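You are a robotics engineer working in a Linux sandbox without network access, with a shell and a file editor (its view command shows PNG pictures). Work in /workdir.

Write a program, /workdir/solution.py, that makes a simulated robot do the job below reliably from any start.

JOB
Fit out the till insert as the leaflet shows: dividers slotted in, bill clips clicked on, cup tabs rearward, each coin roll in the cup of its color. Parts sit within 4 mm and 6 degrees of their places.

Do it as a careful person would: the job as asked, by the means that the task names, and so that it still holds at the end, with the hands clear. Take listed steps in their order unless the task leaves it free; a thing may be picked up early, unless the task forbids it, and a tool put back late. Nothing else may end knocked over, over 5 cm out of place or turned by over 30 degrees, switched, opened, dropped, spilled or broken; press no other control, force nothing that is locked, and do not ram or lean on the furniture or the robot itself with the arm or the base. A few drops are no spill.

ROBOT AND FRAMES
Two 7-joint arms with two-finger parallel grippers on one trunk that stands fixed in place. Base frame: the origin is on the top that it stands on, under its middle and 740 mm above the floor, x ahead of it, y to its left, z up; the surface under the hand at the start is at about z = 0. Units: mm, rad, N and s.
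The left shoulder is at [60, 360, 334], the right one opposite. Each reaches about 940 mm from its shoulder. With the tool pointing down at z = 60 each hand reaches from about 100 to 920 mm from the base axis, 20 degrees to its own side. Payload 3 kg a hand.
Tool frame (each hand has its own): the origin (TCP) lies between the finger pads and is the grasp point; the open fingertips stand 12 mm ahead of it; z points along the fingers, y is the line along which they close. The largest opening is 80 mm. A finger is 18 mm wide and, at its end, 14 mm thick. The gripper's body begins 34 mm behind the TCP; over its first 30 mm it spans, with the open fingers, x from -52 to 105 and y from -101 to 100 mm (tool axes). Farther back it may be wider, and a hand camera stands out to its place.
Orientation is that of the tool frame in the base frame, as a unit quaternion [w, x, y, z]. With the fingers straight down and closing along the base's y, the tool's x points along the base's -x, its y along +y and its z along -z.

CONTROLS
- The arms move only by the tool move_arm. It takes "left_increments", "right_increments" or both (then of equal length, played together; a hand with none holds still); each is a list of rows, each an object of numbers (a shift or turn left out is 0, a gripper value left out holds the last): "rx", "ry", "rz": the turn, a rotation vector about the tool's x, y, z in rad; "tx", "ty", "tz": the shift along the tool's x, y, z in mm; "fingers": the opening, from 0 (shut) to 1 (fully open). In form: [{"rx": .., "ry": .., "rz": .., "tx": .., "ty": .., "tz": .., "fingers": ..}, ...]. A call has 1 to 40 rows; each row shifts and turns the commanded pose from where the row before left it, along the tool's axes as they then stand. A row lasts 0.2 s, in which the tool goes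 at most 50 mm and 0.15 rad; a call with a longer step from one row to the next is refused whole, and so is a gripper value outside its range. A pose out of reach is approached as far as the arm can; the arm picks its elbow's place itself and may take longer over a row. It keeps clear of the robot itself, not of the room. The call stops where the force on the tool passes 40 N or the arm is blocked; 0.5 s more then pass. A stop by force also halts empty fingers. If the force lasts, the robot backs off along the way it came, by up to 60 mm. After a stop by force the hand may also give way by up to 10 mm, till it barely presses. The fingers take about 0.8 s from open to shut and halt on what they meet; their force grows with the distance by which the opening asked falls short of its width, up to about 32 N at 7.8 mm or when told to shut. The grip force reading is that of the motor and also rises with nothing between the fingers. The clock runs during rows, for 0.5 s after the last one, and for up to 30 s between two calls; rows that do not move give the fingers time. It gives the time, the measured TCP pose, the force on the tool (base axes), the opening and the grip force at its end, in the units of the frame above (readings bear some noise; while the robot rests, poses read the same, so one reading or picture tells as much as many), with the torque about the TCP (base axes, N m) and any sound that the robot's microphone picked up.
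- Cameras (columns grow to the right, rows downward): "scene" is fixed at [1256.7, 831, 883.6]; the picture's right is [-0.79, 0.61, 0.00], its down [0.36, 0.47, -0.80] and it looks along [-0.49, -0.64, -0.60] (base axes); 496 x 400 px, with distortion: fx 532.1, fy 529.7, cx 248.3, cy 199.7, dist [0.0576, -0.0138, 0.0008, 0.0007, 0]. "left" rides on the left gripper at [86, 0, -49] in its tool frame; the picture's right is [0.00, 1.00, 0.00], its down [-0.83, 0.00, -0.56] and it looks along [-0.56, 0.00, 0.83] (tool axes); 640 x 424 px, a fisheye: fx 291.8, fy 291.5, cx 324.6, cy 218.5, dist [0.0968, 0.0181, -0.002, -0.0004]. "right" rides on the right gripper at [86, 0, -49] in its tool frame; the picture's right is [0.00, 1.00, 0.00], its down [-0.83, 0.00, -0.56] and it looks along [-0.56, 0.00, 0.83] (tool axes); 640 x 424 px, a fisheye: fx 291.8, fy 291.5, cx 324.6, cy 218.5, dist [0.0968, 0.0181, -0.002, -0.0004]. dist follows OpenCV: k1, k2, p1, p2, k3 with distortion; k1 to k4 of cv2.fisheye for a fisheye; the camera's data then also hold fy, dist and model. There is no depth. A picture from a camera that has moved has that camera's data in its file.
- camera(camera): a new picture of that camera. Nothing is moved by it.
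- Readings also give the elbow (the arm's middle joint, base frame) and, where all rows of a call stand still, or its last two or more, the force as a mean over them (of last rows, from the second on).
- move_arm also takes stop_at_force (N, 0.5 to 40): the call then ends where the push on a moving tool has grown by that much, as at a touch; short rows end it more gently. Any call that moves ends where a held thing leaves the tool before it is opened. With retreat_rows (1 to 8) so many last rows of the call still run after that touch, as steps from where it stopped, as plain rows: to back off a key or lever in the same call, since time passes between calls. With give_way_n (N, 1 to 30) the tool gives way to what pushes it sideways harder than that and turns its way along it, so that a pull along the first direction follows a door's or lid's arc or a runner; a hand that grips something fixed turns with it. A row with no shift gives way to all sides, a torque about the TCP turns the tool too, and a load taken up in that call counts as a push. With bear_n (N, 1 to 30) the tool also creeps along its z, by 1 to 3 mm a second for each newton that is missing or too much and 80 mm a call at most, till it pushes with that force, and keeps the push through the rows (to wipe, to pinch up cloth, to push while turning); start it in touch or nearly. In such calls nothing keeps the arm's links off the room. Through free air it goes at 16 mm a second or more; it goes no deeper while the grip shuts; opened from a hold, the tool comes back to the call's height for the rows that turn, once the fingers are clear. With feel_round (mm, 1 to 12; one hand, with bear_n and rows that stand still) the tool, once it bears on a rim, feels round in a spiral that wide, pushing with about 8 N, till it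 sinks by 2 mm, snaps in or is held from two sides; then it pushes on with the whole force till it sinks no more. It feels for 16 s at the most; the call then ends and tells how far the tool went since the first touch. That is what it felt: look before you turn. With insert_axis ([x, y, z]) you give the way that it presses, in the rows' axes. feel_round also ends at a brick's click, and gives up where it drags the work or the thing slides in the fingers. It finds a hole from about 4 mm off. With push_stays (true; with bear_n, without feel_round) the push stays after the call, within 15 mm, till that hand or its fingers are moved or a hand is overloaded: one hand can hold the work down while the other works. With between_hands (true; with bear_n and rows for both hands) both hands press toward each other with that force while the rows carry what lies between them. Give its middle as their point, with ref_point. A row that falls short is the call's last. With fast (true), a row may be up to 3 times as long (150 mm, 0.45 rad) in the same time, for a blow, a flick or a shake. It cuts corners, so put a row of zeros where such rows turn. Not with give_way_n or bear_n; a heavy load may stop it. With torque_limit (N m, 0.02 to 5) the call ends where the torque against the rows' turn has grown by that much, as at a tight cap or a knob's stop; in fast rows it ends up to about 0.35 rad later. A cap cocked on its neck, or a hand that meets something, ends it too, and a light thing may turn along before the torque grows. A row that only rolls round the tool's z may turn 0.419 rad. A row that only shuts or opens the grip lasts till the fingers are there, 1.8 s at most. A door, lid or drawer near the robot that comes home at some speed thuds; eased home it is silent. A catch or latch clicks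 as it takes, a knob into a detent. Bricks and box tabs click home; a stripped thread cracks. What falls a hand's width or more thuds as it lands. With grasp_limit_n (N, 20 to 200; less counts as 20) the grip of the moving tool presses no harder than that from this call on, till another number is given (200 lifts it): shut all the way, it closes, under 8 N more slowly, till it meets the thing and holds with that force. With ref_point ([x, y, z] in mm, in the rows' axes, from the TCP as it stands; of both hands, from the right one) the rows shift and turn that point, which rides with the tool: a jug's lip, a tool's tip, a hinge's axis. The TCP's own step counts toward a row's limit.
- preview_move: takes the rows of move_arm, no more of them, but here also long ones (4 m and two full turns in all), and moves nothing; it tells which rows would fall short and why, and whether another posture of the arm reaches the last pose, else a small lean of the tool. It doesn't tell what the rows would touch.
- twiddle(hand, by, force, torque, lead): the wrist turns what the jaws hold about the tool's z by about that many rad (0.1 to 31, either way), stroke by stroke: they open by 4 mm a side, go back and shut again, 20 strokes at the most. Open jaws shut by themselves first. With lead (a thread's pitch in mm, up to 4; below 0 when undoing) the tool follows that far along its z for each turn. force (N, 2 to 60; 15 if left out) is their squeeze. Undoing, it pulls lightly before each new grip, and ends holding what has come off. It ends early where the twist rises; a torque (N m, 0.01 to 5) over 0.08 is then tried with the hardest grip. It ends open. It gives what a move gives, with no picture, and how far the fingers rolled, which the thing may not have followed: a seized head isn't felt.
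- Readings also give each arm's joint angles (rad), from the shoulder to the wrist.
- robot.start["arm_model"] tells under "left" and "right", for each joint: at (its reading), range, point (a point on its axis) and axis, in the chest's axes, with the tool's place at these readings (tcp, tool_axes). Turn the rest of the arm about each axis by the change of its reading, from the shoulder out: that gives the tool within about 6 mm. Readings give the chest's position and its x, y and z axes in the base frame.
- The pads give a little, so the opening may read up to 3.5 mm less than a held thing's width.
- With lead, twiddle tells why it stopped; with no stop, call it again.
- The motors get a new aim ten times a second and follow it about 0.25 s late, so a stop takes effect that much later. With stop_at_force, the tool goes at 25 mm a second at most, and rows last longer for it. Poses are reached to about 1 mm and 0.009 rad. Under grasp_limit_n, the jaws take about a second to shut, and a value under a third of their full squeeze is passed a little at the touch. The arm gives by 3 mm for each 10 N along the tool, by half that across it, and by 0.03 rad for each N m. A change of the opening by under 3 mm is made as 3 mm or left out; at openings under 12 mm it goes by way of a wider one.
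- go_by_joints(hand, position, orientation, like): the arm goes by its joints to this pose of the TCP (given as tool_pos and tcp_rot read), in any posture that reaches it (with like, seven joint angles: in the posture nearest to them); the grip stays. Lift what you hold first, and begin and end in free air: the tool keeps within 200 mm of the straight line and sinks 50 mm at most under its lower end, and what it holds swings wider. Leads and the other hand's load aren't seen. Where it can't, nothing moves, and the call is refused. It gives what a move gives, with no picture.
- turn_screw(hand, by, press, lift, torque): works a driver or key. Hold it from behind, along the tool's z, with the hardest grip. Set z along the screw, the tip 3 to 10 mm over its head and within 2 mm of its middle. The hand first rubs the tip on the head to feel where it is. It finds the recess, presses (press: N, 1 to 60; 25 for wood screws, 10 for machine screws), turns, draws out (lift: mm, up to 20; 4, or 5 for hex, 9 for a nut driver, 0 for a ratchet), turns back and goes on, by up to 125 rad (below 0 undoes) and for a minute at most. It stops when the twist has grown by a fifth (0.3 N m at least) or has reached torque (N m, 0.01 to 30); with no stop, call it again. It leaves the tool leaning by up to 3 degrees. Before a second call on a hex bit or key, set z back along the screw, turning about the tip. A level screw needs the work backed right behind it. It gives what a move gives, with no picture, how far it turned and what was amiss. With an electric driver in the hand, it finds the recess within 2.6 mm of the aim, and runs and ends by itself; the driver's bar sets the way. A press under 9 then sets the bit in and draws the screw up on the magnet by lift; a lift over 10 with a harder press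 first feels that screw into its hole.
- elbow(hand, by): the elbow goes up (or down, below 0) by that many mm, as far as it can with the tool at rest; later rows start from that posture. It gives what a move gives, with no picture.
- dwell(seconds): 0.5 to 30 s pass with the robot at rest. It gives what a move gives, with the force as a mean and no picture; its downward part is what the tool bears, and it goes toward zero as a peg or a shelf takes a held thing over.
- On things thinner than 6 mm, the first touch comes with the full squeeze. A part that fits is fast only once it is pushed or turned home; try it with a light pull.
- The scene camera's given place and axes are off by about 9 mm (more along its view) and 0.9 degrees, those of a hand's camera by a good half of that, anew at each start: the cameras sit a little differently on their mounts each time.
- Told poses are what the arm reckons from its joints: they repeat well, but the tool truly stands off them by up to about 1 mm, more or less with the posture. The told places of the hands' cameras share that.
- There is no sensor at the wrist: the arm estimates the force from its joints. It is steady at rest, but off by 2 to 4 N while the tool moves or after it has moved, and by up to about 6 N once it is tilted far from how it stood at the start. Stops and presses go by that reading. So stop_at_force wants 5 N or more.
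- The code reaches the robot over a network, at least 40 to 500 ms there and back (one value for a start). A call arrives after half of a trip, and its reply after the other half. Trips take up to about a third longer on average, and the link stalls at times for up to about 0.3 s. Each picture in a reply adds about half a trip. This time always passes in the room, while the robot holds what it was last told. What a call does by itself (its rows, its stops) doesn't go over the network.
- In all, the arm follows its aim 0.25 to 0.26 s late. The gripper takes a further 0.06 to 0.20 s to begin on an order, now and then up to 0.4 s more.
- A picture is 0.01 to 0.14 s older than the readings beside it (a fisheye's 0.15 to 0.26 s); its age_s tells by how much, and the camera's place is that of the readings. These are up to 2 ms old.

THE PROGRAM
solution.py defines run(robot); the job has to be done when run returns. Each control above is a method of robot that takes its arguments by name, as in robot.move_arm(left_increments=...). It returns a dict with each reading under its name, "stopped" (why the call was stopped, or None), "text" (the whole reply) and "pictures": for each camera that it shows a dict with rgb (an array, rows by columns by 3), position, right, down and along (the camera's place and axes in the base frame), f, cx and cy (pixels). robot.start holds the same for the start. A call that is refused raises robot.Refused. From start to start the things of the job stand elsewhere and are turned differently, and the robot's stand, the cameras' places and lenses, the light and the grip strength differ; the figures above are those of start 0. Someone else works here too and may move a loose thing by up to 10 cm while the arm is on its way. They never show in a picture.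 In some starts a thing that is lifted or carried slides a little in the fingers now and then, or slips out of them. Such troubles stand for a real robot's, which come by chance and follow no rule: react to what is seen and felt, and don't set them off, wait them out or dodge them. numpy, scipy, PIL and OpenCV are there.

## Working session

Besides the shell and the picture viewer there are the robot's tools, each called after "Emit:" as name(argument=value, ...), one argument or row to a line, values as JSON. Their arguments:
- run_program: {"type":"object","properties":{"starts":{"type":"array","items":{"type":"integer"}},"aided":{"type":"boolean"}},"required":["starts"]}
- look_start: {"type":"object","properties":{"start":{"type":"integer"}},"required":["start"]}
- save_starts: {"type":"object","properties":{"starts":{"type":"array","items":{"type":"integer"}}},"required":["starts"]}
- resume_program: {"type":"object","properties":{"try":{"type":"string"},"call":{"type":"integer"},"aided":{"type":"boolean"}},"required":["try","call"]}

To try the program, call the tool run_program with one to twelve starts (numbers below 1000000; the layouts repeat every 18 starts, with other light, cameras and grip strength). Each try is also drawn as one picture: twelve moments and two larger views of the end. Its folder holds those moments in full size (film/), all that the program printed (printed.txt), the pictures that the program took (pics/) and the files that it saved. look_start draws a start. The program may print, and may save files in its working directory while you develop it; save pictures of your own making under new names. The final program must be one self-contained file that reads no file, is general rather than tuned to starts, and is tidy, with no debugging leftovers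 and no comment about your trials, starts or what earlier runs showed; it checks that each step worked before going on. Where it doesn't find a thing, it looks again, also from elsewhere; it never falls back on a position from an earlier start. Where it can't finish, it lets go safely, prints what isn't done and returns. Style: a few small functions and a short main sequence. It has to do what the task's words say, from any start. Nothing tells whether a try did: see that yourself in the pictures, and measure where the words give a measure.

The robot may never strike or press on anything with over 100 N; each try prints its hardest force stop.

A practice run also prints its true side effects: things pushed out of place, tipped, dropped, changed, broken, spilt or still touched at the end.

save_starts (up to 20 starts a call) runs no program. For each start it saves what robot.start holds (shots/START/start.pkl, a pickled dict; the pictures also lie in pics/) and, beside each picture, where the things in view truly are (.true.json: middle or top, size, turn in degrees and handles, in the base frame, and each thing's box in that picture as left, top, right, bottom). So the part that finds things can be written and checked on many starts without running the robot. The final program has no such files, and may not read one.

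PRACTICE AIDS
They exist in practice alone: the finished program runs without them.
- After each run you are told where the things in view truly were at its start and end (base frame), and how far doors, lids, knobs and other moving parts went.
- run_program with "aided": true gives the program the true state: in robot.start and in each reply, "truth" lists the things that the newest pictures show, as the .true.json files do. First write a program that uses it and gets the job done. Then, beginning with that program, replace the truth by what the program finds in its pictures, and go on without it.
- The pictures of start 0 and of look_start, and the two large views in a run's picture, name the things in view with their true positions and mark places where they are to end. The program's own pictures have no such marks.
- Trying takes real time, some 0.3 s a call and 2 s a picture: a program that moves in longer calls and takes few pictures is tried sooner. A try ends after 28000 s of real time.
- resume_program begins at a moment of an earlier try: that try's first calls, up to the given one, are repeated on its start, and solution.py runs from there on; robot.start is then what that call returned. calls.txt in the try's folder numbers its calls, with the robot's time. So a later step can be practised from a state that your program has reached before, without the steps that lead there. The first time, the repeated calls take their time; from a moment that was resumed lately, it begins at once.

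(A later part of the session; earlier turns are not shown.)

```bash
cd /workdir && cat src/c_view.py src/d_find.py
```

```text
# ---------------------------------------------------------------- pictures and fitting

def edge_field(image):
    """Per pixel: the edge's strength split by direction (two layers), and its whole strength plus the grain's."""
    image = cv2.GaussianBlur(image, (0, 0), 0.7)
    gx, gy = (cv2.Sobel(image, -1, *d, scale=1 / 8) for d in ((1, 0), (0, 1)))
    xx, yy, xy = (gx * gx).sum(2), (gy * gy).sum(2), (gx * gy).sum(2)
    return np.dstack([xx - yy, 2 * xy, xx + yy + 0.03 + 3 * np.percentile(xx + yy, 40)])


def lookup(image, pixels):
    pixels = pixels.astype(np.float32)
    return cv2.remap(image, pixels[..., 0], pixels[..., 1], cv2.INTER_LINEAR)


class View:
    """One fisheye picture of a hand camera. `mount` is that camera's shared mounting correction."""

    def __init__(self, picture, tool, opening, mount):
        axes = np.array([picture["right"], picture["down"], picture["along"]], float).T
        self.told = pose(*picture["position"])
        self.told[:3, :3] = Rotation.from_matrix(axes).as_matrix()
        self.focal = np.array([picture["f"], picture["fy"]])
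        self.centre = np.array([picture["cx"], picture["cy"]])
        self.lens = np.r_[picture["dist"][::-1], 1]
        self.tool, self.mount = tool, mount
        self.rgb = picture["rgb"].astype(np.float32)
        logs = np.log(cv2.GaussianBlur(self.rgb, (0, 0), 0.8) + 12)
        self.images = {"light": np.sqrt(self.rgb + 10), "tint": 14 * (logs - logs.mean(2, keepdims=True))}
        self.edges = {cue: edge_field(image) for cue, image in self.images.items()}
        self.screens = hand_blocks(tool, opening)

    @property
    def frame(self):
        return self.told @ self.mount

    @property
    def eye(self):
        return self.frame[:3, 3]

    def pixels(self, points):
        q = place(inv(self.frame), points)
        off = np.hypot(q[..., 0], q[..., 1]) + 1e-9
        angle = np.minimum(np.arctan2(off, q[..., 2]), 1.5)
        return q[..., :2] * (angle * np.polyval(self.lens, angle ** 2) / off)[..., None] * self.focal + self.centre

    def rays(self, pixels):
        flat = (np.asarray(pixels, float) - self.centre) / self.focal
        angle = off = norm(flat, axis=-1, keepdims=True) + 1e-9
        for _ in range(10):
            angle = off / np.polyval(self.lens, angle ** 2)
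        return np.concatenate([flat * np.sin(angle) / off, np.cos(angle)], -1) @ self.frame[:3, :3].T

    def shows(self, points, blocks=()):
        pixels, size = self.pixels(points), np.array(self.rgb.shape[1::-1])
        inside = ((pixels > 4) & (pixels < size - 5)).all(1) & (norm(pixels - self.centre, axis=1) < 340)
        return inside & ~hidden(points, self.eye, self.screens + list(blocks))


class Trace:
    """The lines of a shape in one view, with the picture's edge strength sampled across each of them."""

    def __init__(self, view, shape, at, reach, blocks=()):
        points, ways = shape.outline(place(inv(at), view.eye))
        points, ways = place(at, points), ways @ at[:3, :3].T
        seen = view.shows(points, blocks)
        self.view, self.points, self.count = view, points[seen], seen.sum()
        self.pixels = view.pixels(self.points)
        self.across = unit(view.pixels(self.points + ways[seen] / 2) - self.pixels)[:, ::-1] * [1, -1]
        self.offsets = np.arange(-reach - 1, reach + 1.01, 0.5)
        if self.count:
            along = self.across[:, None, ::-1] * [-1, 1]
            line = self.pixels[:, None] + self.across[:, None] * self.offsets[:, None]
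            field = sum(lookup(view.edges[shape.cue], line + k * along) for k in (-1.2, 0, 1.2)) / 3
            nx, ny = self.across.T[:, :, None]
            self.power = field[..., 0] * (nx * nx - ny * ny) + field[..., 1] * 2 * nx * ny
            self.clear = np.maximum(self.power, 0) / (field[..., 2] + 1e-9)

    def slopes(self, frame):
        """Pixels across each line per mm and per degree of a nudge of the points in that frame."""
        moves = [frame @ nudge(0.1 * step) @ inv(frame) for step in np.eye(6)]
        shifts = [self.view.pixels(place(move, self.points)) - self.pixels for move in moves]
        return np.array([(shift * self.across).sum(1) for shift in shifts]).T / 0.1

    def peaks(self):
        """How clear an edge runs through each sampled place."""
        top = cv2.dilate(self.power, np.ones((1, 5), np.uint8))
        return self.clear * (self.power >= top)

    def nearest(self, reach):
        """The offset of the likeliest edge at each point, and its clearness."""
        merit = (self.peaks() * np.exp(-0.8 * (self.offsets / reach) ** 2))[:, 1:-1]
        row, best = np.arange(self.count), merit.argmax(1) + 1
        a, b, c = (np.sqrt(np.maximum(self.power[row, best + k], 0)) for k in (-1, 0, 1))
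        between = np.clip(0.25 * (a - c) / np.minimum(a - 2 * b + c, -1e-6), -0.5, 0.5)
        return self.offsets[best] + between, self.peaks()[row, best]


def traces(views, shape, at, reach, blocks=()):
    return [t for t in (Trace(view, shape, at, reach, blocks) for view in views) if t.count > 3]


def solve(slopes, offsets, clearness, reach, so_far, spread):
    """Robust least squares for a step that moves the lines onto the edges, held back by `spread`."""
    step, hold = np.zeros(len(spread)), 1 / (np.asarray(spread, float) + 1e-4) ** 2
    for scale in (reach, reach / 2, reach / 3, reach / 4):
        weight = 0.3 * clearness / (1 + ((offsets - slopes @ step) / max(scale, 0.5)) ** 2) ** 2
        step = np.linalg.solve(slopes.T * weight @ slopes + np.diag(hold),
                               slopes.T * weight @ offsets - hold * so_far)
    return step


def best_guess(found, frame, spread):
    """Of many trial nudges within the spread, the one that lays most lines on edges."""
    trials = np.random.default_rng(0).uniform(-1.5, 1.5, (3000, 6)) * spread
    trials *= np.linspace(0, 1, len(trials))[:, None] ** 0.25
    merit = np.zeros(len(trials))
    for trace in found:
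        peaks = cv2.GaussianBlur(trace.peaks(), (0, 0), 2.5, sigmaY=0.01)
        index = np.rint((trace.slopes(frame) @ trials.T - trace.offsets[0]) * 2).astype(int)
        merit += np.take_along_axis(peaks, index.clip(0, peaks.shape[1] - 1), 1).sum(0)
    return trials[merit.argmax()]


def agreement(views, shape, at, blocks=()):
    """How well the pictures bear the shape out at this pose, from 0 to 1."""
    found = traces(views, shape, at, 2, blocks)
    hits = [(t.peaks() * np.exp(-0.5 * (t.offsets / 1.2) ** 2)).max(1) for t in found]
    return float(np.concatenate(hits + [np.zeros(5)]).mean())


def fit(views, shape, at, spread, axes=None, blocks=(), search=True):
    """Fit a pose to the pictures. `spread` is how far it may be off along and about `axes` (mm, degrees)."""
    frame = pose(*at[:3, 3]) if axes is None else axes
    spread, total = np.asarray(spread, float), np.zeros(6)

    def moved():
        return frame @ nudge(total) @ inv(frame) @ at

    for share in (1, 0.35) if search else ():
        total += best_guess(traces(views, shape, moved(), 30 * share, blocks), frame @ nudge(total), spread * share)
    for reach in (4, 3, 2, 2):
        found = traces(views, shape, moved(), reach, blocks)
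        if found:
            offsets, clearness = np.concatenate([t.nearest(reach) for t in found], 1)
            slopes = np.concatenate([t.slopes(frame @ nudge(total)) for t in found])
            total += solve(slopes, offsets, clearness, reach, total, spread)
    return moved(), agreement(views, shape, moved(), blocks)


def calibrate(views, insert):
    """Find a hand camera's mounting error, and the insert's pose with it, from several views of the insert."""
    mount, spread = views[0].mount, [20, 20, 0.3, 0, 0, 5, 8, 8, 8, 1, 1, 1]
    at, so_far = insert.at, np.zeros(12)
    for reach in (16, 16, 12, 12, 8, 8, 5, 4, 3, 2, 2, 2):
        found = traces(views, insert.shape, at, reach)
        offsets, clearness = np.concatenate([t.nearest(reach) for t in found], 1)
        slopes = np.concatenate([np.c_[t.slopes(at), -t.slopes(t.view.frame)] for t in found])
        step = solve(slopes, offsets, clearness, reach, so_far, spread)
        at, mount[:] = at @ nudge(step[:6]), mount @ nudge(step[6:])
        so_far += step
    return at


# ---------------------------------------------------------------- finding parts

# Colours as (log red/green, log blue/green).
VIVID = {"blue": (-0.5, 0.6), "green": (-0.78, -0.44), "orange": (0.6, -0.52), "red": (0.85, 0.0)}
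PALE = {"grey": (-0.06, 0.1), "tan": (0.1, -0.22), "brown": (0.1, -0.1)}
CELL, REACH = 1.5, 330


@functools.lru_cache(32)
def likeness(view, colour):
    """How much each pixel of the view has that colour, from 0 to 1."""
    logs = np.log(cv2.GaussianBlur(view.rgb, (0, 0), 0.6) + 8)
    tint, light = logs[..., ::2] - logs[..., 1:2], logs.min(2)
    if colour in ("bright", "dim"):
        bright = np.clip((light - cv2.GaussianBlur(light, (0, 0), 6) - 0.08) / 0.25, 0, 1)
        return bright if colour == "bright" else 1 - bright
    if colour in PALE:
        return np.exp(-(norm(tint - np.float32(PALE[colour]), axis=-1) / 0.2) ** 2)
    u, w = VIVID[colour]
    along, aside = (tint @ np.float32(way) / (u * u + w * w) for way in ((u, w), (-w, u)))
    return np.clip((along - 0.3) / 0.3, 0, 1) * np.exp(-(aside / (0.4 * np.maximum(along, 0.1))) ** 2)


def paint_match(views, shape, at, blocks=()):
    """How well the worst of the shape's colours shows at this pose."""
    worst = 1.0
    for colour, points in shape.paint:
        points = place(at, points)
        seen = [lookup(likeness(v, colour), v.pixels(points)[None])[0, v.shows(points, blocks)] for v in views]
        worst = min(worst, np.concatenate(seen + [[0.5]]).mean())
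    return worst


def examine(views, name, at, spread, blocks=()):
    """The part fitted near this pose, scored by its lines and its colours."""
    at, lines = fit(views, SHAPES[name], at, spread, blocks=blocks)
    return Part(name, at, lines * min(1.0, 0.2 + 1.3 * paint_match(views, SHAPES[name], at, blocks)))


def from_above(views, centre, height, cue, colour):
    """The views laid out on a level plane, x down the rows: edges by direction (two layers), and the colour."""
    steps = np.arange(-REACH, REACH, CELL)
    points = lattice(steps + centre[0], steps + centre[1], [height])
    total, count = 0, 0.3
    for view in views:
        pixels = view.pixels(points).reshape(len(steps), -1, 2)
        seen = view.shows(points).reshape(len(steps), -1, 1)
        edges = edge_field(lookup(view.images[cue], pixels))
        layers = np.dstack([edges[..., :2] / edges[..., 2:], lookup(likeness(view, colour), pixels)])
        total, count = total + seen * layers, count + seen
    return cv2.GaussianBlur(np.float32(total / count), (0, 0), 0.8).transpose(2, 0, 1)


def scan(views, shape, rest, centre):
    """The likeliest poses of a shape that rests so, tried at every place and turn near the centre."""
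    points, ways = shape.outline(place(inv(rest), (0, 0, 1e4)))
    points, ways = place(rest, points), ways @ rest[:3, :3].T
    colour, spots = shape.paint[0][0], place(rest, shape.paint[0][1])
    level = np.percentile(points[:, 2], 65)
    keep = (abs(points[:, 2] - level) < 12) & (abs(ways[:, 2]) < 0.7)
    points, ways = points[keep], np.arctan2(ways[keep, 1], ways[keep, 0])
    layers = from_above(views, centre, level, shape.cue, colour)
    spectra, peaks = fft.rfft2(layers), []
    for yaw in np.arange(-180, 180, 200 / shape.size):
        double, stencils = 2 * (ways + np.radians(yaw)), np.zeros(layers.shape, np.float32)
        for stencil, where, weight in zip(stencils, (points, points, spots), (np.cos(double), -np.sin(double), 0.4)):
            cells = np.rint(-place(pose(yaw=yaw), where)[:, :2] / CELL).astype(int)
            np.add.at(stencil, tuple(cells.T), weight / len(where))
        merit = fft.irfft2((fft.rfft2(stencils) * spectra).sum(0))
        for _ in range(4):
            i, j = np.unravel_index(merit.argmax(), merit.shape)
            peaks.append((merit[i, j], pose(*(np.array([i, j]) * CELL - REACH + centre[:2]), 0, yaw) @ rest))
            merit[max(i - 12, 0):i + 12, max(j - 12, 0):j + 12] = -1
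    best = []
    for _, at in sorted(peaks, key=lambda peak: -peak[0])[:80]:
        if not any(near(at, other, 15, 25) for other in best):
            best.append(at)
    return best[:12]


def clip_guesses(views, centre):
    """Poses of clips that join two red spots a clip's length apart."""
    steps = np.arange(-REACH, REACH, 3.0)
    points = lattice(steps + centre[0], steps + centre[1], np.arange(5, 62, 4))
    total, count = 0, 0
    for view in views:
        seen, red = view.shows(points), cv2.GaussianBlur(likeness(view, "red"), (0, 0), 3.5)
        found = lookup(red, view.pixels(points).reshape(len(steps), -1, 2)).ravel()
        total, count = total + seen * np.log(found + 0.1), count + seen
    redness, spots = np.exp(total / np.maximum(count, 1)) * (count > 1), []
    while redness.max() > 0.25 and len(spots) < 10:
        spots.append(points[redness.argmax()])
        redness[norm((points - spots[-1]) * (1, 1, 0.6), axis=1) < 17] = 0
    guesses, axis = [], unit(FOOT[:3, 3])
    for head, foot in itertools.permutations(spots, 2):
        if abs(norm(foot - head) - norm(FOOT[:3, 3])) < 12:
            way = unit(foot - head)
            for roll in (0, 90, 180, 270):
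                along = pose(*(head + foot) / 2, np.degrees(np.arctan2(way[1], way[0])), -np.degrees(np.arcsin(way[2])), roll)
                guesses.append(along @ pose(pitch=np.degrees(np.arcsin(axis[2]))) @ pose(*-FOOT[:3, 3] / 2))
    return guesses


def overlap(part, others):
    others = [other for other in others if (other.name == "tray") == (part.name == "tray")]
    return gap(np.array([T[:3, 3] for T, _ in part.blocks()]), blocks_of(others)) < 3


def search(views, name, centre, known=()):
    """The places near the centre where the views show such a part, the best first."""
    shape = SHAPES[name]
    guesses = [at for rest in shape.rests for at in scan(views, shape, rest, centre)]
    spread = [3, 3, 3] + [200 / shape.size] * 3
    if name == "clip":
        guesses, spread = guesses + clip_guesses(views, centre), [3, 3, 4, 5, 5, 5]
    parts = [examine(views, name, at, spread) for at in guesses]
    if name in ("insert", "tray"):
        for moves in ([pose(yaw=yaw) for yaw in (0, 90, 180, 270)], [pose(*xyz) for xyz in lattice((-9, 0, 9), (-9, 0, 9), [0])]):
            best = levelled(max(parts, key=lambda part: part.score).at)
            parts += [examine(views, name, fit(views, shape, best @ move, [9, 9, 5, 0, 0, 2.5])[0], spread) for move in moves]
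    for part in parts:
        if part.at[2, 2] < -0.5 or place(part.at, part.shape.corners)[:, 2].min() > 15:
            part.score *= 0.8
    found = []
    for part in sorted(parts, key=lambda part: -part.score):
        if not overlap(part, found + list(known)):
            found.append(part)
    return found
```

```bash
cd /workdir && cat src/e_arm.py src/f_cell.py
```

```text
# ---------------------------------------------------------------- arms

DOWN = pose(pitch=180)
CAMERA = pose(86, 0, -49, pitch=-34.2)
CRUISE, CARRY = 135.0, 190.0


def viewpoint(target, distance, yaw, elevation):
    """The tool pose from which the hand's camera looks at the target."""
    tool = pose(yaw=yaw, pitch=elevation - 55.8) @ DOWN
    return pose(*(target - place(tool @ CAMERA, (0, 0, distance)))) @ tool


class Arm:
    """One arm: the pose last commanded (`aim`), the pose read (`tool`), and what it holds."""

    def __init__(self, robot, side):
        self.robot, self.side, self.sign = robot, side, 1 if side == "left" else -1
        self.mount, self.hold, self.parked, self.heard = np.eye(4), None, False, ""
        self.read(robot.start)
        self.aim = self.tool

    def read(self, reply):
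        self.tool = pose(*reply[f"{self.side}_tool_pos"])
        self.tool[:3, :3] = Rotation.from_quat(np.roll(reply[f"{self.side}_tcp_rot"], -1)).as_matrix()
        self.opening, self.heard = reply[f"{self.side}_grip_width"], self.heard + reply["text"]

    def order(self, control, **arguments):
        """Give an order; says whether the arm carried it out to its end."""
        try:
            reply = control(**arguments)
            self.read(reply)
            through = not reply["stopped"] and near(self.aim, self.tool, 16, 4)
        except self.robot.Refused as refusal:
            log("refused", refusal)
            through = False
        if not through:
            self.aim = self.tool
        return through

    def play(self, rows, **options):
        return self.order(self.robot.move_arm, **{f"{self.side}_increments": rows}, **options)

    def move(self, target, pace=30, **options):
        """Go straight to a near pose; says whether the hand got there."""
        start, whole, rows = self.aim, step_between(self.aim, target), []
        count = min(int(max(norm(whole[:3]) / pace, norm(whole[3:]) / 8)) + 1, 40)
        for share in np.arange(1, count + 1) / count:
            then = start @ nudge(whole * share)
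            step, self.aim = step_between(self.aim, then) * np.repeat([1, np.pi / 180], 3), then
            rows.append(dict(zip(("tx", "ty", "tz", "rx", "ry", "rz"), step.tolist())))
        return self.play(rows, **options)

    def bearing(self, tool):
        return np.degrees(np.arctan2(tool[1, 3] - 360 * self.sign, tool[0, 3] - 60))

    def winding(self, tool):
        """How far the wrist's last joint stands from the middle of its range with the tool at that pose."""
        _, _, z, w = Rotation.from_matrix((tool @ DOWN)[:3, :3]).as_quat()
        return (self.sign * (np.degrees(2 * np.arctan2(z, w)) - self.bearing(tool)) + 225) % 360 - 180

    def swing(self, target):
        """Go by the joints to a pose in free air, and end there with the elbow up."""
        like = np.radians([-self.sign * self.bearing(target), 12, 0, 126, 0, 46, self.winding(target) - 45])
        turn, self.aim = np.roll(Rotation.from_matrix(target[:3, :3]).as_quat(), 1), target
        return self.order(self.robot.go_by_joints, hand=self.side, position=target[:3, 3].tolist(),
                          orientation=turn.tolist(), like=like.tolist())

    def cross(self, target):
        """Swing to a pose; if the joints find no way there, go by way of an upright pose midway."""
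        start = self.tool
        if self.swing(target) or not near(self.tool, start, 1, 1):
            return self.aim is target
        middle = pose(*(start[:3, 3] + target[:3, 3]) / 2 + (0, 0, 30))
        yaw = self.bearing(middle) + self.sign * ((self.winding(start) + self.winding(target)) / 2 - 45)
        return all(self.swing(T) or self.move(T) for T in (middle @ pose(yaw=yaw) @ DOWN, target))

    def travel(self, target):
        """Go up, across and gently down to a pose."""
        self.parked = False
        up, over = (raised(T, max(0, (CARRY if self.hold else CRUISE) - T[2, 3])) for T in (self.aim, target))
        for go, goal in ((self.move, up), (self.cross, over), (functools.partial(self.ease, force=12), target)):
            if not near(self.aim, goal, 0.01, 0.01) and not go(goal):
                raise Trouble(f"the {self.side} hand did not get where it should")

    def slack(self):
        """What must be added to a pose for the tool to stand there."""
        return self.aim @ inv(self.tool)

    def reach(self, target):
        """Go to a near pose in free air, as exactly as the arm can."""
        for _ in range(3):
            if not self.move(self.slack() @ target, pace=15):
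                raise Trouble(f"the {self.side} hand was held up")
            if near(self.tool, target, 0.4, 0.2):
                break

    def ease(self, target, force=8):
        """Go slowly to a near pose; says whether the hand got there without meeting that force."""
        return self.move(target, pace=4, stop_at_force=force)

    def grip(self, opening):
        if abs(opening - self.opening) > 1 or opening == 0:
            self.play([{"fingers": float(min(opening / 80, 1))}])

    def let_go(self):
        self.hold = None
        self.grip(self.opening + 13)
        self.move(self.aim @ pose(z=-50), pace=15)

    def look(self):
        self.read(self.robot.dwell(seconds=0.5))
        return View(self.robot.camera(camera=self.side)["pictures"][self.side], self.tool, self.opening, self.mount)

    def look_at(self, target, distance, yaw, elevation):
        """A picture of the target; the yaw is given for the right arm and mirrored for the left."""
        if not self.hold:
            self.grip(80)
        self.travel(viewpoint(target, distance, -self.sign * yaw, elevation))
        return self.look()

    def park(self):
        if not self.parked:
            self.travel(pose(450, 450 * self.sign, 300, -40 * self.sign) @ DOWN)
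            self.parked = True


# ---------------------------------------------------------------- the workplace

Step = collections.namedtuple("Step", "name seat")
STEPS = [Step("long divider", pose(SLOT_X, 0, FLOOR, 90))]
STEPS += [Step("short divider", pose((LEDGE_X + SLOT_X - 2) / 2, y, FLOOR)) for y in SLOT_YS]
STEPS += [Step("clip", pose(STUD_X, y, WALL_TOP + 8)) for y in STUD_YS]
STEPS += [Step(f"{colour} cup", pose(CUP_X, y, FLOOR)) for colour, y in CUP_YS.items()]
STEPS += [Step(f"{colour} roll", pose(CUP_X, y, FLOOR + 4.5 + DIAMETERS[colour] / 2)) for colour, y in CUP_YS.items()]
STAGES = [{0}, {1, 2}, {3, 4, 5}, {6, 7, 8, 9}, {10, 11, 12, 13}]
LIKELY, SURE = 0.38, 0.5


def names(numbers):
    return ", ".join(STEPS[k].name for k in sorted(numbers))


class Cell:
    """The two arms, the insert, the numbers of the steps done, the loose things, and grasps that failed."""

    def __init__(self, robot):
        self.left, self.right = Arm(robot, "left"), Arm(robot, "right")
        self.insert, self.done, self.loose, self.failed = None, set(), [], []

    def other(self, arm):
        return self.right if arm is self.left else self.left

    def use(self, arm):
        """Get the other arm out of this one's way."""
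        self.other(arm).park()
        return arm

    def arm_for(self, at):
        return self.left if at[1, 3] > self.insert.at[1, 3] else self.right

    def seated(self, but=None):
        return [Part(STEPS[k].name, self.insert.at @ STEPS[k].seat) for k in self.done - {but}]

    def fit_insert(self, views, blocks=()):
        """The insert's pose as these views show it, or None if it is not where it was."""
        at, score = fit(views, self.insert.shape, self.insert.at, [3, 3, 1.5, 0.4, 0.4, 1],
                        blocks=blocks_of(self.seated()) + list(blocks))
        log("insert", score, step_between(self.insert.at, at)); keep("insert", views, [Part("insert", at)])
        return at if score > 0.45 else None


def find_insert(cell, arm):
    for target, yaw in (((510, 0, 0), 0), ((540, 120, 0), 30), ((540, -120, 0), 60)):
        found = search([cell.use(arm).look_at(target, 400, yaw, 85)], "insert", target)[0]
        log("find insert", found.score, found.at)
        if found.score > 0.25:
            cell.insert = Part("insert", levelled(found.at))
            return
    raise Trouble("the insert is not in sight")


def calibrate_camera(cell, arm):
    for _ in range(3):
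        middle = place(cell.insert.at, (0, 0, 20))
        views = [cell.use(arm).look_at(middle, *how)
                 for how in ((270, 0, 85), (250, -50, 62), (250, 70, 60), (250, 170, 62), (270, 170, 85))]
        for first in views:
            at = calibrate(views, Part("insert", levelled(search([first], "insert", middle)[0].at)))
            scores = [agreement([view], cell.insert.shape, at) for view in views]
            log("calibrated", arm.side, np.array(scores) * 10, step_between(np.eye(4), arm.mount), at)
            if min(scores) > SURE:
                cell.insert.at = levelled(at)
                return
            arm.mount[:] = np.eye(4)
        find_insert(cell, arm)
    raise Trouble("the pictures of the insert do not agree")


def serves(parts, numbers):
    return any(part.name == STEPS[k].name and part.score > SURE for part in parts for k in numbers)


def survey(cell, numbers, turn):
    """Look over both trays for the loose parts, and further until one for these steps has been seen."""
    wanted = collections.Counter(["tray"] + [step.name for k, step in enumerate(STEPS) if k not in cell.done])
    found = []
    for count, (x, y) in enumerate(((30, -290), (30, 290), (0, 0), (-80, -520), (-80, 520))):
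        sure = [part for part in found if part.score > SURE]
        missing = wanted - collections.Counter(part.name for part in sure)
        if count >= 2 and serves(found, numbers):
            break
        arm, centre = cell.use(cell.left if y > 0 else cell.right), cell.insert.at[:3, 3] + (x, y, 0)
        views = [arm.look_at(centre + (20, aside, 0), 340, turn, elevation)
                 for aside, elevation in ((-80, 85), (80, 85), (0, 62))]
        for name in filter(missing.get, SHAPES):
            parts = search(views, name, centre, cell.seated() + [part for part in found if part.score > SURE])
            found += [part for part in parts if part.score > LIKELY]
            log("survey", y, name, *[(round(p.score, 2), p.at) for p in parts[:wanted[name] + 1] if p.score > .25])
        keep("survey", views, found)
    cell.loose = []
    for part in sorted(found, key=lambda part: -part.score):
        if wanted[part.name] and not overlap(part, cell.loose):
            cell.loose.append(part)
            wanted[part.name] -= 1


def sits_home(cell, views, k):
    """Whether the views show the part of step k in its place."""
    name, seat = STEPS[k].name, cell.insert.at @ STEPS[k].seat
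    blocks = blocks_of(cell.seated(but=k) + [cell.insert])
    guesses = [seat] + [seat @ pose(z=15, pitch=tilt) for tilt in (-9, 9) if "divider" in name]
    found = max((examine(views, name, at, [2.5] * 6, blocks) for at in guesses), key=lambda part: part.score)
    off = step_between(seat, found.at) * ((0.5, 0.5, 0.5, 0, 0.5, 0.5) if found.kind == "roll" else 1)
    log("home?", name, found.score, off); keep("home", views, [found])
    return found.score > 0.25 and norm(off[:3]) < 4 and norm(off[3:]) < 6


def misplaced(cell, arm, numbers):
    """Look at the insert, and from other sides if need be: which of these steps' parts are not in place."""
    for sides in (((260, 0, 82), (260, 100, 52)), ((230, 60, 80), (260, -30, 58), (260, 160, 60))):
        views = [cell.use(arm).look_at(place(cell.insert.at, (20, 0, 20)), *how) for how in sides]
        at = cell.fit_insert(views)
        if at is None:
            find_insert(cell, arm)
            continue
        cell.insert.at = levelled(at)
        numbers = {k for k in numbers if not sits_home(cell, views, k)}
        if not numbers:
            break
    return numbers
```

```bash
cd /workdir && cat src/g_pick.py src/h_seat.py dbg.py
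```

```text
# ---------------------------------------------------------------- picking

# The tool's pose in the part's frame, the opening beforehand, the width held, and how unwelcome the grasp is.
Grasp = collections.namedtuple("Grasp", "tool opening width cost", defaults=[0])
REGRASP = 3
BY_THE_HEAD = Grasp(pose(0, 0, 8, 180) @ DOWN, 34, 20)
TABLE = box(-1000, 2000, -1500, 1500, -100, 2)


def hand_points(opening):
    """Points on the fingers, the gripper's body and the camera, in the tool frame."""
    across = np.outer((-1, 1), opening / 2 + np.array([0, 3.5, 7, 10.5, 14])).ravel()
    return np.r_[lattice(np.linspace(-9, 9, 6), across, np.arange(12, -34, -4)),
                 lattice((-10, 0, 10), np.outer((-1, 1), opening / 2 + np.array([20, 27])).ravel(), [-22]),
                 lattice((-25, -8, 8, 25), np.linspace(-100, 100, 15), [-34]),
                 lattice(np.linspace(40, 105, 6), (-20, 0, 20), [-34])]


def grasps(part):
    """The ways to take the part, the preferred ones first."""
    if part.kind == "divider":
        return [Grasp(pose(x, 0, 31, yaw) @ DOWN, 20, 4) for x in (0, 8, -8, 16, -16) for yaw in (0, 180)]
    if part.kind == "cup":
        by_faces = [Grasp(pose(-39.5, 0, 51, yaw) @ DOWN, 22, 5) for yaw in (90, -90)]
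        return by_faces + [Grasp(pose(-36.5, 0, 51, yaw) @ DOWN, 42, 29.5, 2) for yaw in (180, 0)]
    if part.kind == "roll":
        width = 2 * part.shape.radius
        return [Grasp(pose(x, 0, 8, yaw) @ DOWN, width + room, width)
                for x in (0, 10, -10) for room in (16, 8) for yaw in (0, 180)]
    sideways = pose(roll=-90 if part.at[2, 1] > 0 else 90)
    by_strip = [Grasp(STRIP @ sideways @ pose(x, 0, height, 180) @ DOWN, opening, 3, REGRASP)
                for height in (7, 9) for opening in (16, 11) for x in (66, 71, 76, 61)]
    by_foot = [Grasp(FOOT @ sideways @ pose(4, 0, height, 180) @ DOWN, opening, 9, REGRASP)
               for height in (7, 9) for opening in (20, 15)]
    upright = [Grasp(frame @ pose(0, 0, height, 180) @ DOWN, width + 12, width, REGRASP)
               for frame, width in ((FOOT, 17.5), (STRIP @ pose(65), 14)) for height in (6, 9)]
    return [BY_THE_HEAD, BY_THE_HEAD._replace(opening=28)] + by_strip + by_foot + upright


def rate(cell, part, grasp, seat):
    """The merit of a grasp: room for the hand, a hand that points down, and a wrist that is little wound."""
    arm, tool = cell.arm_for(part.at), part.at @ grasp.tool
    others = [cell.insert] + cell.seated() + [other for other in cell.loose if other is not part]
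    room = gap(place(tool, hand_points(grasp.opening)), blocks_of(others) + [TABLE])
    winding = max(abs(arm.winding(T)) for T in [tool] + [cell.insert.at @ seat @ grasp.tool] * (grasp.cost < REGRASP))
    lean = np.degrees(np.arccos(np.clip(-tool[2, 2], -1, 1)))
    failures = sum(near(tool, other, 8, 15) for other in cell.failed)
    return (min(room, 4) + 0.03 * tool[2, 3] - 3 * failures
            - 0.01 * winding - 0.1 * max(winding - 150, 0) - 0.5 * max(lean - 30, 0))


def choose(cell, numbers):
    """The one of these steps that is easiest now, with its part and grasp."""
    options = [(rate(cell, part, grasp, STEPS[k].seat) - grasp.cost - 0.04 * rank - 0.5 * k, k, part, grasp)
               for k in numbers for part in cell.loose if part.name == STEPS[k].name
               for rank, grasp in enumerate(grasps(part))]
    if not options:
        raise Trouble(f"no {names(numbers)} is in sight")
    merit, k, part, grasp = max(options, key=lambda option: option[0])
    log("grasp", k, part.name, merit + 0.5 * k, part.at, grasp.tool, grasp[1:])
    return k, part, grasp


class Hold:
    """A part in a hand: its pose in the tool frame (`grip`), and a tool pose at which it can be put down (`rest`)."""

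    def __init__(self, arm, part, grasp):
        self.arm, self.part, self.grasp, self.rest = arm, part, grasp, arm.tool
        self.grip = inv(arm.tool) @ part.at

    @property
    def at(self):
        return self.arm.tool @ self.grip

    def tool_for(self, at):
        return at @ inv(self.grip)

    def check(self):
        if not max(self.grasp.width - 3.6, 0.9) < self.arm.opening < self.grasp.width + 2.5:
            raise Trouble(f"the {self.part.name} is not in the hand")

    def measure(self, view, spread=(3, 1, 3, 0.3, 3, 1)):
        """See how the part sits between the pads, where it can slide and swing."""
        self.check()
        tool, swings = self.arm.tool, (0, -8, 8) if spread[4] else (0,)
        fits = [fit([view], self.part.shape, tool @ pose(pitch=swing) @ self.grip, spread, tool) for swing in swings]
        at, score = max(fits, key=lambda result: result[1] - 0.005 * apart(self.at, result[0])[1])
        log("in hand", self.part.name, score, step_between(np.eye(4), inv(tool) @ at @ inv(self.grip)), "w", self.arm.opening)
        keep("hand", [view], [Part(self.part.name, at)])
        self.part.at, self.grip = at, inv(tool) @ at
        if score < 0.33 or (self.part.kind != "roll" and not near(self.grip, inv(self.grasp.tool), 40, 14)):
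            raise Trouble(f"the {self.part.name} has slipped in the hand")


def take(arm, part, grasp, spread, blocks):
    """Close in on the part, placing it anew from each picture on the way, and shut the fingers on it."""
    arm.grip(grasp.opening)
    arm.travel(part.at @ grasp.tool @ pose(z=-90))
    views = []
    for share, back in ((1, 36), (0.5, 28)):
        views.append(arm.look())
        at, _ = fit(views, part.shape, part.at, share * np.array(spread), blocks=blocks)
        score = agreement(views[-1:], part.shape, at, blocks)
        log("refit", part.name, score, step_between(pose(*part.at[:3, 3]), at @ inv(part.at) @ pose(*part.at[:3, 3])))
        keep("refit", views, [Part(part.name, at)])
        if score < 0.36:
            raise Trouble(f"the {part.name} is not where it was")
        part.at = Part(part.name, at).at
        arm.reach(part.at @ grasp.tool @ pose(z=-back))
    target = part.at @ grasp.tool
    if not arm.ease(arm.slack() @ target):
        log("touched early", step_between(target, arm.tool))
        if not near(arm.tool, target, 5, 4):
            raise Trouble(f"something is in the way of the {part.name}")
        arm.move(arm.aim @ pose(z=-1))
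    arm.grip(0)
    part.at = arm.tool @ inv(grasp.tool @ nudge(step_between(target, arm.tool) * [1, 0, 1, 0, 1, 0]))
    hold = Hold(arm, part, grasp)
    log("closed", part.name, arm.opening, step_between(target, arm.tool))
    hold.check()
    arm.hold = hold
    return hold


def pick(cell, part, grasp):
    arm, others = cell.use(cell.arm_for(part.at)), [other for other in cell.loose if other is not part]
    cell.failed.append(part.at @ grasp.tool)
    hold = take(arm, part, grasp, (4, 4, 3, 2, 2, 2.5), blocks_of(others))
    cell.loose = others
    arm.move(raised(arm.aim, 45), pace=12)
    hold.check()
    cell.failed.pop()
    return hold


def hand_over(cell, hold, seat):
    """Pass a clip that was taken from its side to the other hand, which takes it by its head."""
    giver, taker = hold.arm, cell.other(hold.arm)
    tilted = pose(560, cell.insert.at[1, 3], CARRY + 15, roll=45 * giver.sign)
    spot = min((tilted @ pose(yaw=yaw) @ pose(-45) for yaw in (0, 180)), key=lambda at: hold.tool_for(at)[2, 2])
    giver.travel(hold.tool_for(spot))
    taker.grip(BY_THE_HEAD.opening)
    taker.travel(hold.at @ BY_THE_HEAD.tool @ pose(z=-90))
    view = taker.look()
    view.screens += hand_blocks(giver.tool, giver.opening)
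    hold.measure(view, (4, 3, 4, 1.5, 3, 1.5))
    taken = take(taker, hold.part, BY_THE_HEAD, (3, 3, 3, 2, 2, 2), hand_blocks(giver.tool, giver.opening))
    taken.rest = taken.tool_for(cell.insert.at @ seat)
    giver.let_go()
    giver.move(giver.aim @ pose(20, 0, -60))
    cell.use(taker)
    return taken


def by_way_of_rail(cell, hold):
    """Set a clip whose head had no room for the fingers on a free stretch of the rail, and take it by its head."""
    trays, others = ([part for part in cell.loose if (part.name == "tray") == is_tray] for is_tray in (True, False))
    if not trays:
        raise Trouble("the tray is not in sight")
    spots = [Part("clip", levelled(trays[0].at) @ pose(29.5, y, 43)) for y in range(-15, 101, 10)]
    spot = max(spots, key=lambda spot: min(gap(place(spot.at, spot.shape.points), blocks_of(others)), 60))
    hold.measure(hold.arm.look())
    hold.rest = hold.tool_for(spot.at)
    put_down(hold.arm)
    return pick(cell, spot, BY_THE_HEAD)


def put_down(arm):
    """Lower what the hand holds until it rests, and let go. A clip that hangs is drawn along to lay it down."""
    hold = arm.hold
    if hold and arm.opening > 0.9:
        with contextlib.suppress(Trouble):
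            arm.travel(raised(hold.rest, CARRY - hold.rest[2, 3]))
        down = raised(arm.aim, hold.rest[2, 3] - arm.aim[2, 3])
        arm.ease(down)
        hang = arm.tool[2, 3] - down[2, 3]
        log("put down", hang)
        if hang > 35 and hold.part.kind == "clip":
            outward = unit(place(hold.rest @ inv(hold.grasp.tool), (45, 0, -15))[:2] - hold.rest[:2, 3])
            arm.move(raised(down, hang + 15))
            arm.move(pose(*outward * hang) @ arm.aim, pace=15)
            arm.ease(raised(arm.aim, -50))
            arm.move(raised(down, arm.aim[2, 3] - down[2, 3]), pace=2.5, bear_n=7)
            log("laid down", step_between(down, arm.tool))
    if not arm.parked:
        arm.let_go()


# ---------------------------------------------------------------- seating

def watch_divider(cell, hold, insert):
    """Have the other hand's camera measure the divider from the side, against the insert."""
    across = 125 if hold.part.name == "long divider" else 90
    view = cell.other(hold.arm).look_at(hold.at[:3, 3], 345, across, 35)
    view.screens += hand_blocks(hold.arm.tool, hold.arm.opening)
    seen = cell.fit_insert([view], hold.part.blocks())
    if seen is None:
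        raise Trouble("the insert is not where it was")
    view.told = insert @ inv(seen) @ view.told
    hold.measure(view, (4, 0, 3, 0, 3, 0))


def line_up(cell, hold, seat, height):
    """Hover over the seat and measure the held part against the insert; gives the seat as the hand sees it."""
    arm, divider = hold.arm, hold.part.kind == "divider"
    for _ in range(4):
        hover = raised(hold.tool_for(cell.insert.at @ seat), height)
        arm.travel(hover)
        view = arm.look()
        hold.measure(view, *[(0, 1, 0, 0.1, 0, 0.5)] * divider)
        insert = cell.fit_insert([view], hold.part.blocks())
        if insert is None:
            find_insert(cell, arm)
            continue
        cell.insert.at = levelled(insert)
        if divider:
            watch_divider(cell, hold, insert)
            hold.measure(view, (0, 0.5, 0, 0.1, 0, 0.3))
        if near(hover, raised(hold.tool_for(insert @ seat), height), 6, 5):
            return insert @ seat
    raise Trouble(f"the {hold.part.name} could not be lined up")


def height_over(hold, seat):
    return hold.at[2, 3] - seat[2, 3]


def seat_divider(cell, hold, seat):
    """Dip one end into its slot, slide it to the slot's back, then bring the other end down."""
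    arm, seat = hold.arm, line_up(cell, hold, seat, 55)
    half, end = hold.part.shape.blocks[0][1][0], 1 if seat[0, 0] > -0.5 else -1

    def tilted(slide, height, dip):
        corner, slope = pose(end * half), end * np.degrees(dip / half / 2)
        return hold.tool_for(seat @ pose(end * slide, 0, height) @ corner @ pose(pitch=slope) @ inv(corner))

    arm.reach(tilted(-2, 40, 11))
    slack = arm.slack()
    for stage in ((-2, 25, 11), (2.3, 25, 11), (2.3, 23, 0), (1, 18, 0), (0.5, -4, 0)):
        through = arm.ease(slack @ tilted(*stage), force=14)
        log("stage", stage, through, step_between(seat, hold.at))
        if not through:
            break
    return height_over(hold, seat) < 3


def seat_clip(cell, hold, seat):
    """Set the head on its stud, feeling round for it if need be, and press until it clicks."""
    arm, seat = hold.arm, line_up(cell, hold, seat, 25)
    arm.reach(hold.tool_for(raised(seat, 11)))
    arm.heard = ""
    arm.ease(arm.slack() @ hold.tool_for(raised(seat, -3)))
    log("touch", step_between(seat, hold.at))
    if height_over(hold, seat) > 4.5:
        arm.play([{}] * 3, bear_n=30, feel_round=4)
        log("felt", step_between(seat, hold.at))
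    if "snap" not in arm.heard:
        arm.ease(arm.aim @ pose(z=20), force=32)
        log("pressed", step_between(seat, hold.at))
    return "snap" in arm.heard


def seat_cup(cell, hold, seat):
    arm, seat = hold.arm, line_up(cell, hold, seat, 60)
    arm.reach(hold.tool_for(raised(seat, 36)))
    through = arm.ease(arm.slack() @ hold.tool_for(raised(seat, -3)))
    log("down", through, step_between(seat, hold.at))
    return height_over(hold, seat) < 3.5


def seat_roll(cell, hold, seat):
    """Lower the roll into its cup as far as the rim lets the fingertips go."""
    arm, seat = hold.arm, line_up(cell, hold, seat, 70)
    tool = hold.tool_for(seat)
    tool = raised(tool, FLOOR + 30 + 13.5 - tool[2, 3])
    arm.reach(raised(tool, 12))
    through = arm.ease(arm.slack() @ tool)
    log("down", through, step_between(seat, hold.at))
    return near(arm.tool, tool, 4, 4)


SEATING = {"divider": seat_divider, "clip": seat_clip, "cup": seat_cup, "roll": seat_roll}


def seat_part(cell, hold, seat):
    """Seat the held part, lining it up anew if it does not go home, and let go of it."""
    arm, part = hold.arm, hold.part
    if part.kind == "roll" or part.name == "short divider":
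        seat = min((seat, seat @ pose(yaw=180)), key=lambda at: abs(arm.winding(hold.tool_for(cell.insert.at @ at))))
    for _ in range(4):
        home = SEATING[part.kind](cell, hold, seat)
        hold.check()
        if home:
            arm.let_go()
            return
        arm.move(raised(arm.aim, 40), pace=8)
        find_insert(cell, arm)
    raise Trouble(f"the {part.name} does not go home")


# ---------------------------------------------------------------- the job

def do_step(cell, k, part, grasp):
    hold = pick(cell, part, grasp)
    if grasp.cost == REGRASP:
        on_its_side = abs(hold.grip[2, 1]) > 0.5
        hold = hand_over(cell, hold, STEPS[k].seat) if on_its_side else by_way_of_rail(cell, hold)
    seat_part(cell, hold, STEPS[k].seat)
    if misplaced(cell, hold.arm, {k}):
        raise Trouble(f"the {part.name} is not in its place")
    cell.done.add(k)


def free_hands(cell):
    for arm in sorted((cell.left, cell.right), key=lambda arm: arm.hold is not None):
        put_down(arm)
        arm.park()


def do_one_of(cell, numbers):
    """Do one of these steps; after a mishap, free the hands, look at everything anew and try again."""
    for attempt, turn in enumerate((0, 30, -30, 60, 0, 30, -30, 60)):
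        try:
            if attempt:
                free_hands(cell)
                find_insert(cell, cell.right)
            if attempt or not serves(cell.loose, numbers):
                survey(cell, numbers, turn)
            return do_step(cell, *choose(cell, numbers))
        except Trouble as trouble:
            print(f"Trying again: {trouble}."); log("TROUBLE", trouble)
    raise Trouble("too many attempts have failed")


def run(robot):
    cell, everything = Cell(robot), set(range(len(STEPS)))
    try:
        find_insert(cell, cell.left)
        for arm in (cell.left, cell.right):
            calibrate_camera(cell, arm)
        for _ in range(3):
            for stage in STAGES:
                while stage - cell.done:
                    do_one_of(cell, stage - cell.done)
            cell.done -= misplaced(cell, cell.right, everything)
            if cell.done == everything:
                break
    except Trouble as trouble:
        print(f"Giving up: {trouble}.")
    with contextlib.suppress(Trouble):
        free_hands(cell)
    print("Done." if cell.done == everything else f"Not done: {names(everything - cell.done)}.")


# ---- dev only
import pickle
np.set_printoptions(suppress=True, precision=2, linewidth=200)
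_LOG = open("log.txt", "w"); _N = [0]; _T = [0.0]; _TRUTH = {}; _CALLS = [0]
def _fmt(a):
    if isinstance(a, np.ndarray) and a.shape == (4, 4):
        return "<%.1f %.1f %.1f | %.1f %.1f %.1f>" % (*a[:3, 3], *Rotation.from_matrix(a[:3, :3]).as_euler("ZYX", degrees=True))
    if isinstance(a, np.ndarray): return "[" + " ".join("%.1f" % x for x in a.ravel()) + "]"
    if isinstance(a, (float, np.floating)): return "%.2f" % a
    if isinstance(a, tuple): return "(" + " ".join(map(_fmt, a)) + ")"
    return str(a).replace("\n", " / ")
def log(*a):
    print("%4.0f c%d" % (_T[0], _CALLS[0]), *map(_fmt, a), file=_LOG, flush=True)
def keep(tag, views, parts):
    _N[0] += 1
    pickle.dump({"views": [dict(pic=v.picture, tool=v.tool, opening=v.opening, mount=v.mount.copy(), truth=v.truth) for v in views],
                 "parts": [(p.name, p.at) for p in parts]}, open("k%03d_%s.pkl" % (_N[0], tag), "wb"))
    log("   kept", _N[0], tag)
_vi = View.__init__
def _init(self, picture, tool, opening, mount, *more):
    _vi(self, picture, tool, opening, mount, *more); self.picture, self.opening, self.truth = dict(picture), opening, _TRUTH.get("last")
View.__init__ = _init
class _Spy:
    def __init__(self, robot): self._r = robot; self.start = robot.start; self.Refused = robot.Refused
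    def __getattr__(self, name):
        f = getattr(self._r, name)
        def call(**k):
            r = f(**k); _T[0] = r.get("time", _T[0]); _CALLS[0] += 1
            text = r.get("text", "")
            odd = [l for l in text.split("\n") if not l.startswith(("left_", "right_", "time", "chest", "left joints", "right joints")) and l.strip()]
            if name != "camera" and (odd or r.get("stopped")): log("      ..", name, r.get("stopped"), " / ".join(odd)[:300])
            if r.get("truth") and name == "camera":
                _TRUTH["before"] = _TRUTH.get("last", []); _TRUTH["last"] = r["truth"]
                for t in r["truth"]:
                    seen = _TRUTH.setdefault(t["name"], [])
                    if not any(norm(np.subtract(t["centre"], o["centre"])) < 1.5 and abs(t["yaw"] - o["yaw"]) < 1.5 for o in seen):
                        seen.append(t); log("      truth", t["name"], t["centre"], t["yaw"], t["tilt"])
            return r
        return call
_run = run
def run(robot):
    spy = _Spy(robot); _run(spy)
    if "last" not in _TRUTH: return
    T = spy.camera(camera="scene")["truth"]; T += [t for t in _TRUTH["before"] if t["name"] not in [u["name"] for u in T]]
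    ins = [t for t in T if t["name"] == "till insert"][0]; I = pose(*ins["centre"][:2], 0, ins["yaw"] - 90)
    C = {"nickel": -87, "dime": -29, "quarter": 29, "dollar": 87}; worst = {}
    for t in T:
        w = t["name"].split(); p = place(inv(I), t["centre"]); dy = (t["yaw"] - ins["yaw"] + 180) % 360 - 180
        if w[-1] in ("tray", "insert"): continue
        S = {"long": [(41.7, 0, 22)], "short": [(-41, y, 22) for y in SLOT_YS], "bill": [(-86, y, 29) for y in STUD_YS]}.get(w[0]) or [(95, C[w[0]], 31 if w[1] == "cup" else 20)]
        if w[0] == "short": dy -= 90
        if w[0] == "short" or w[1] == "roll": dy = (dy + 90) % 180 - 90
        d = min(norm((p - s) * (1, 1, 0.3 if w[1] == "roll" else 1)) for s in S); k = w[-1]
        worst[k] = np.maximum(worst.get(k, (0, 0, 0))[:2], (d, max(abs(dy), 0 if k == "roll" else t["tilt"]))).tolist() + [worst.get(k, (0, 0, 0))[2] + 1]
    print("VERDICT", " ".join("%s x%d %.1fmm %.0fdeg;" % (k, v[2], v[0], v[1]) for k, v in worst.items()))
```

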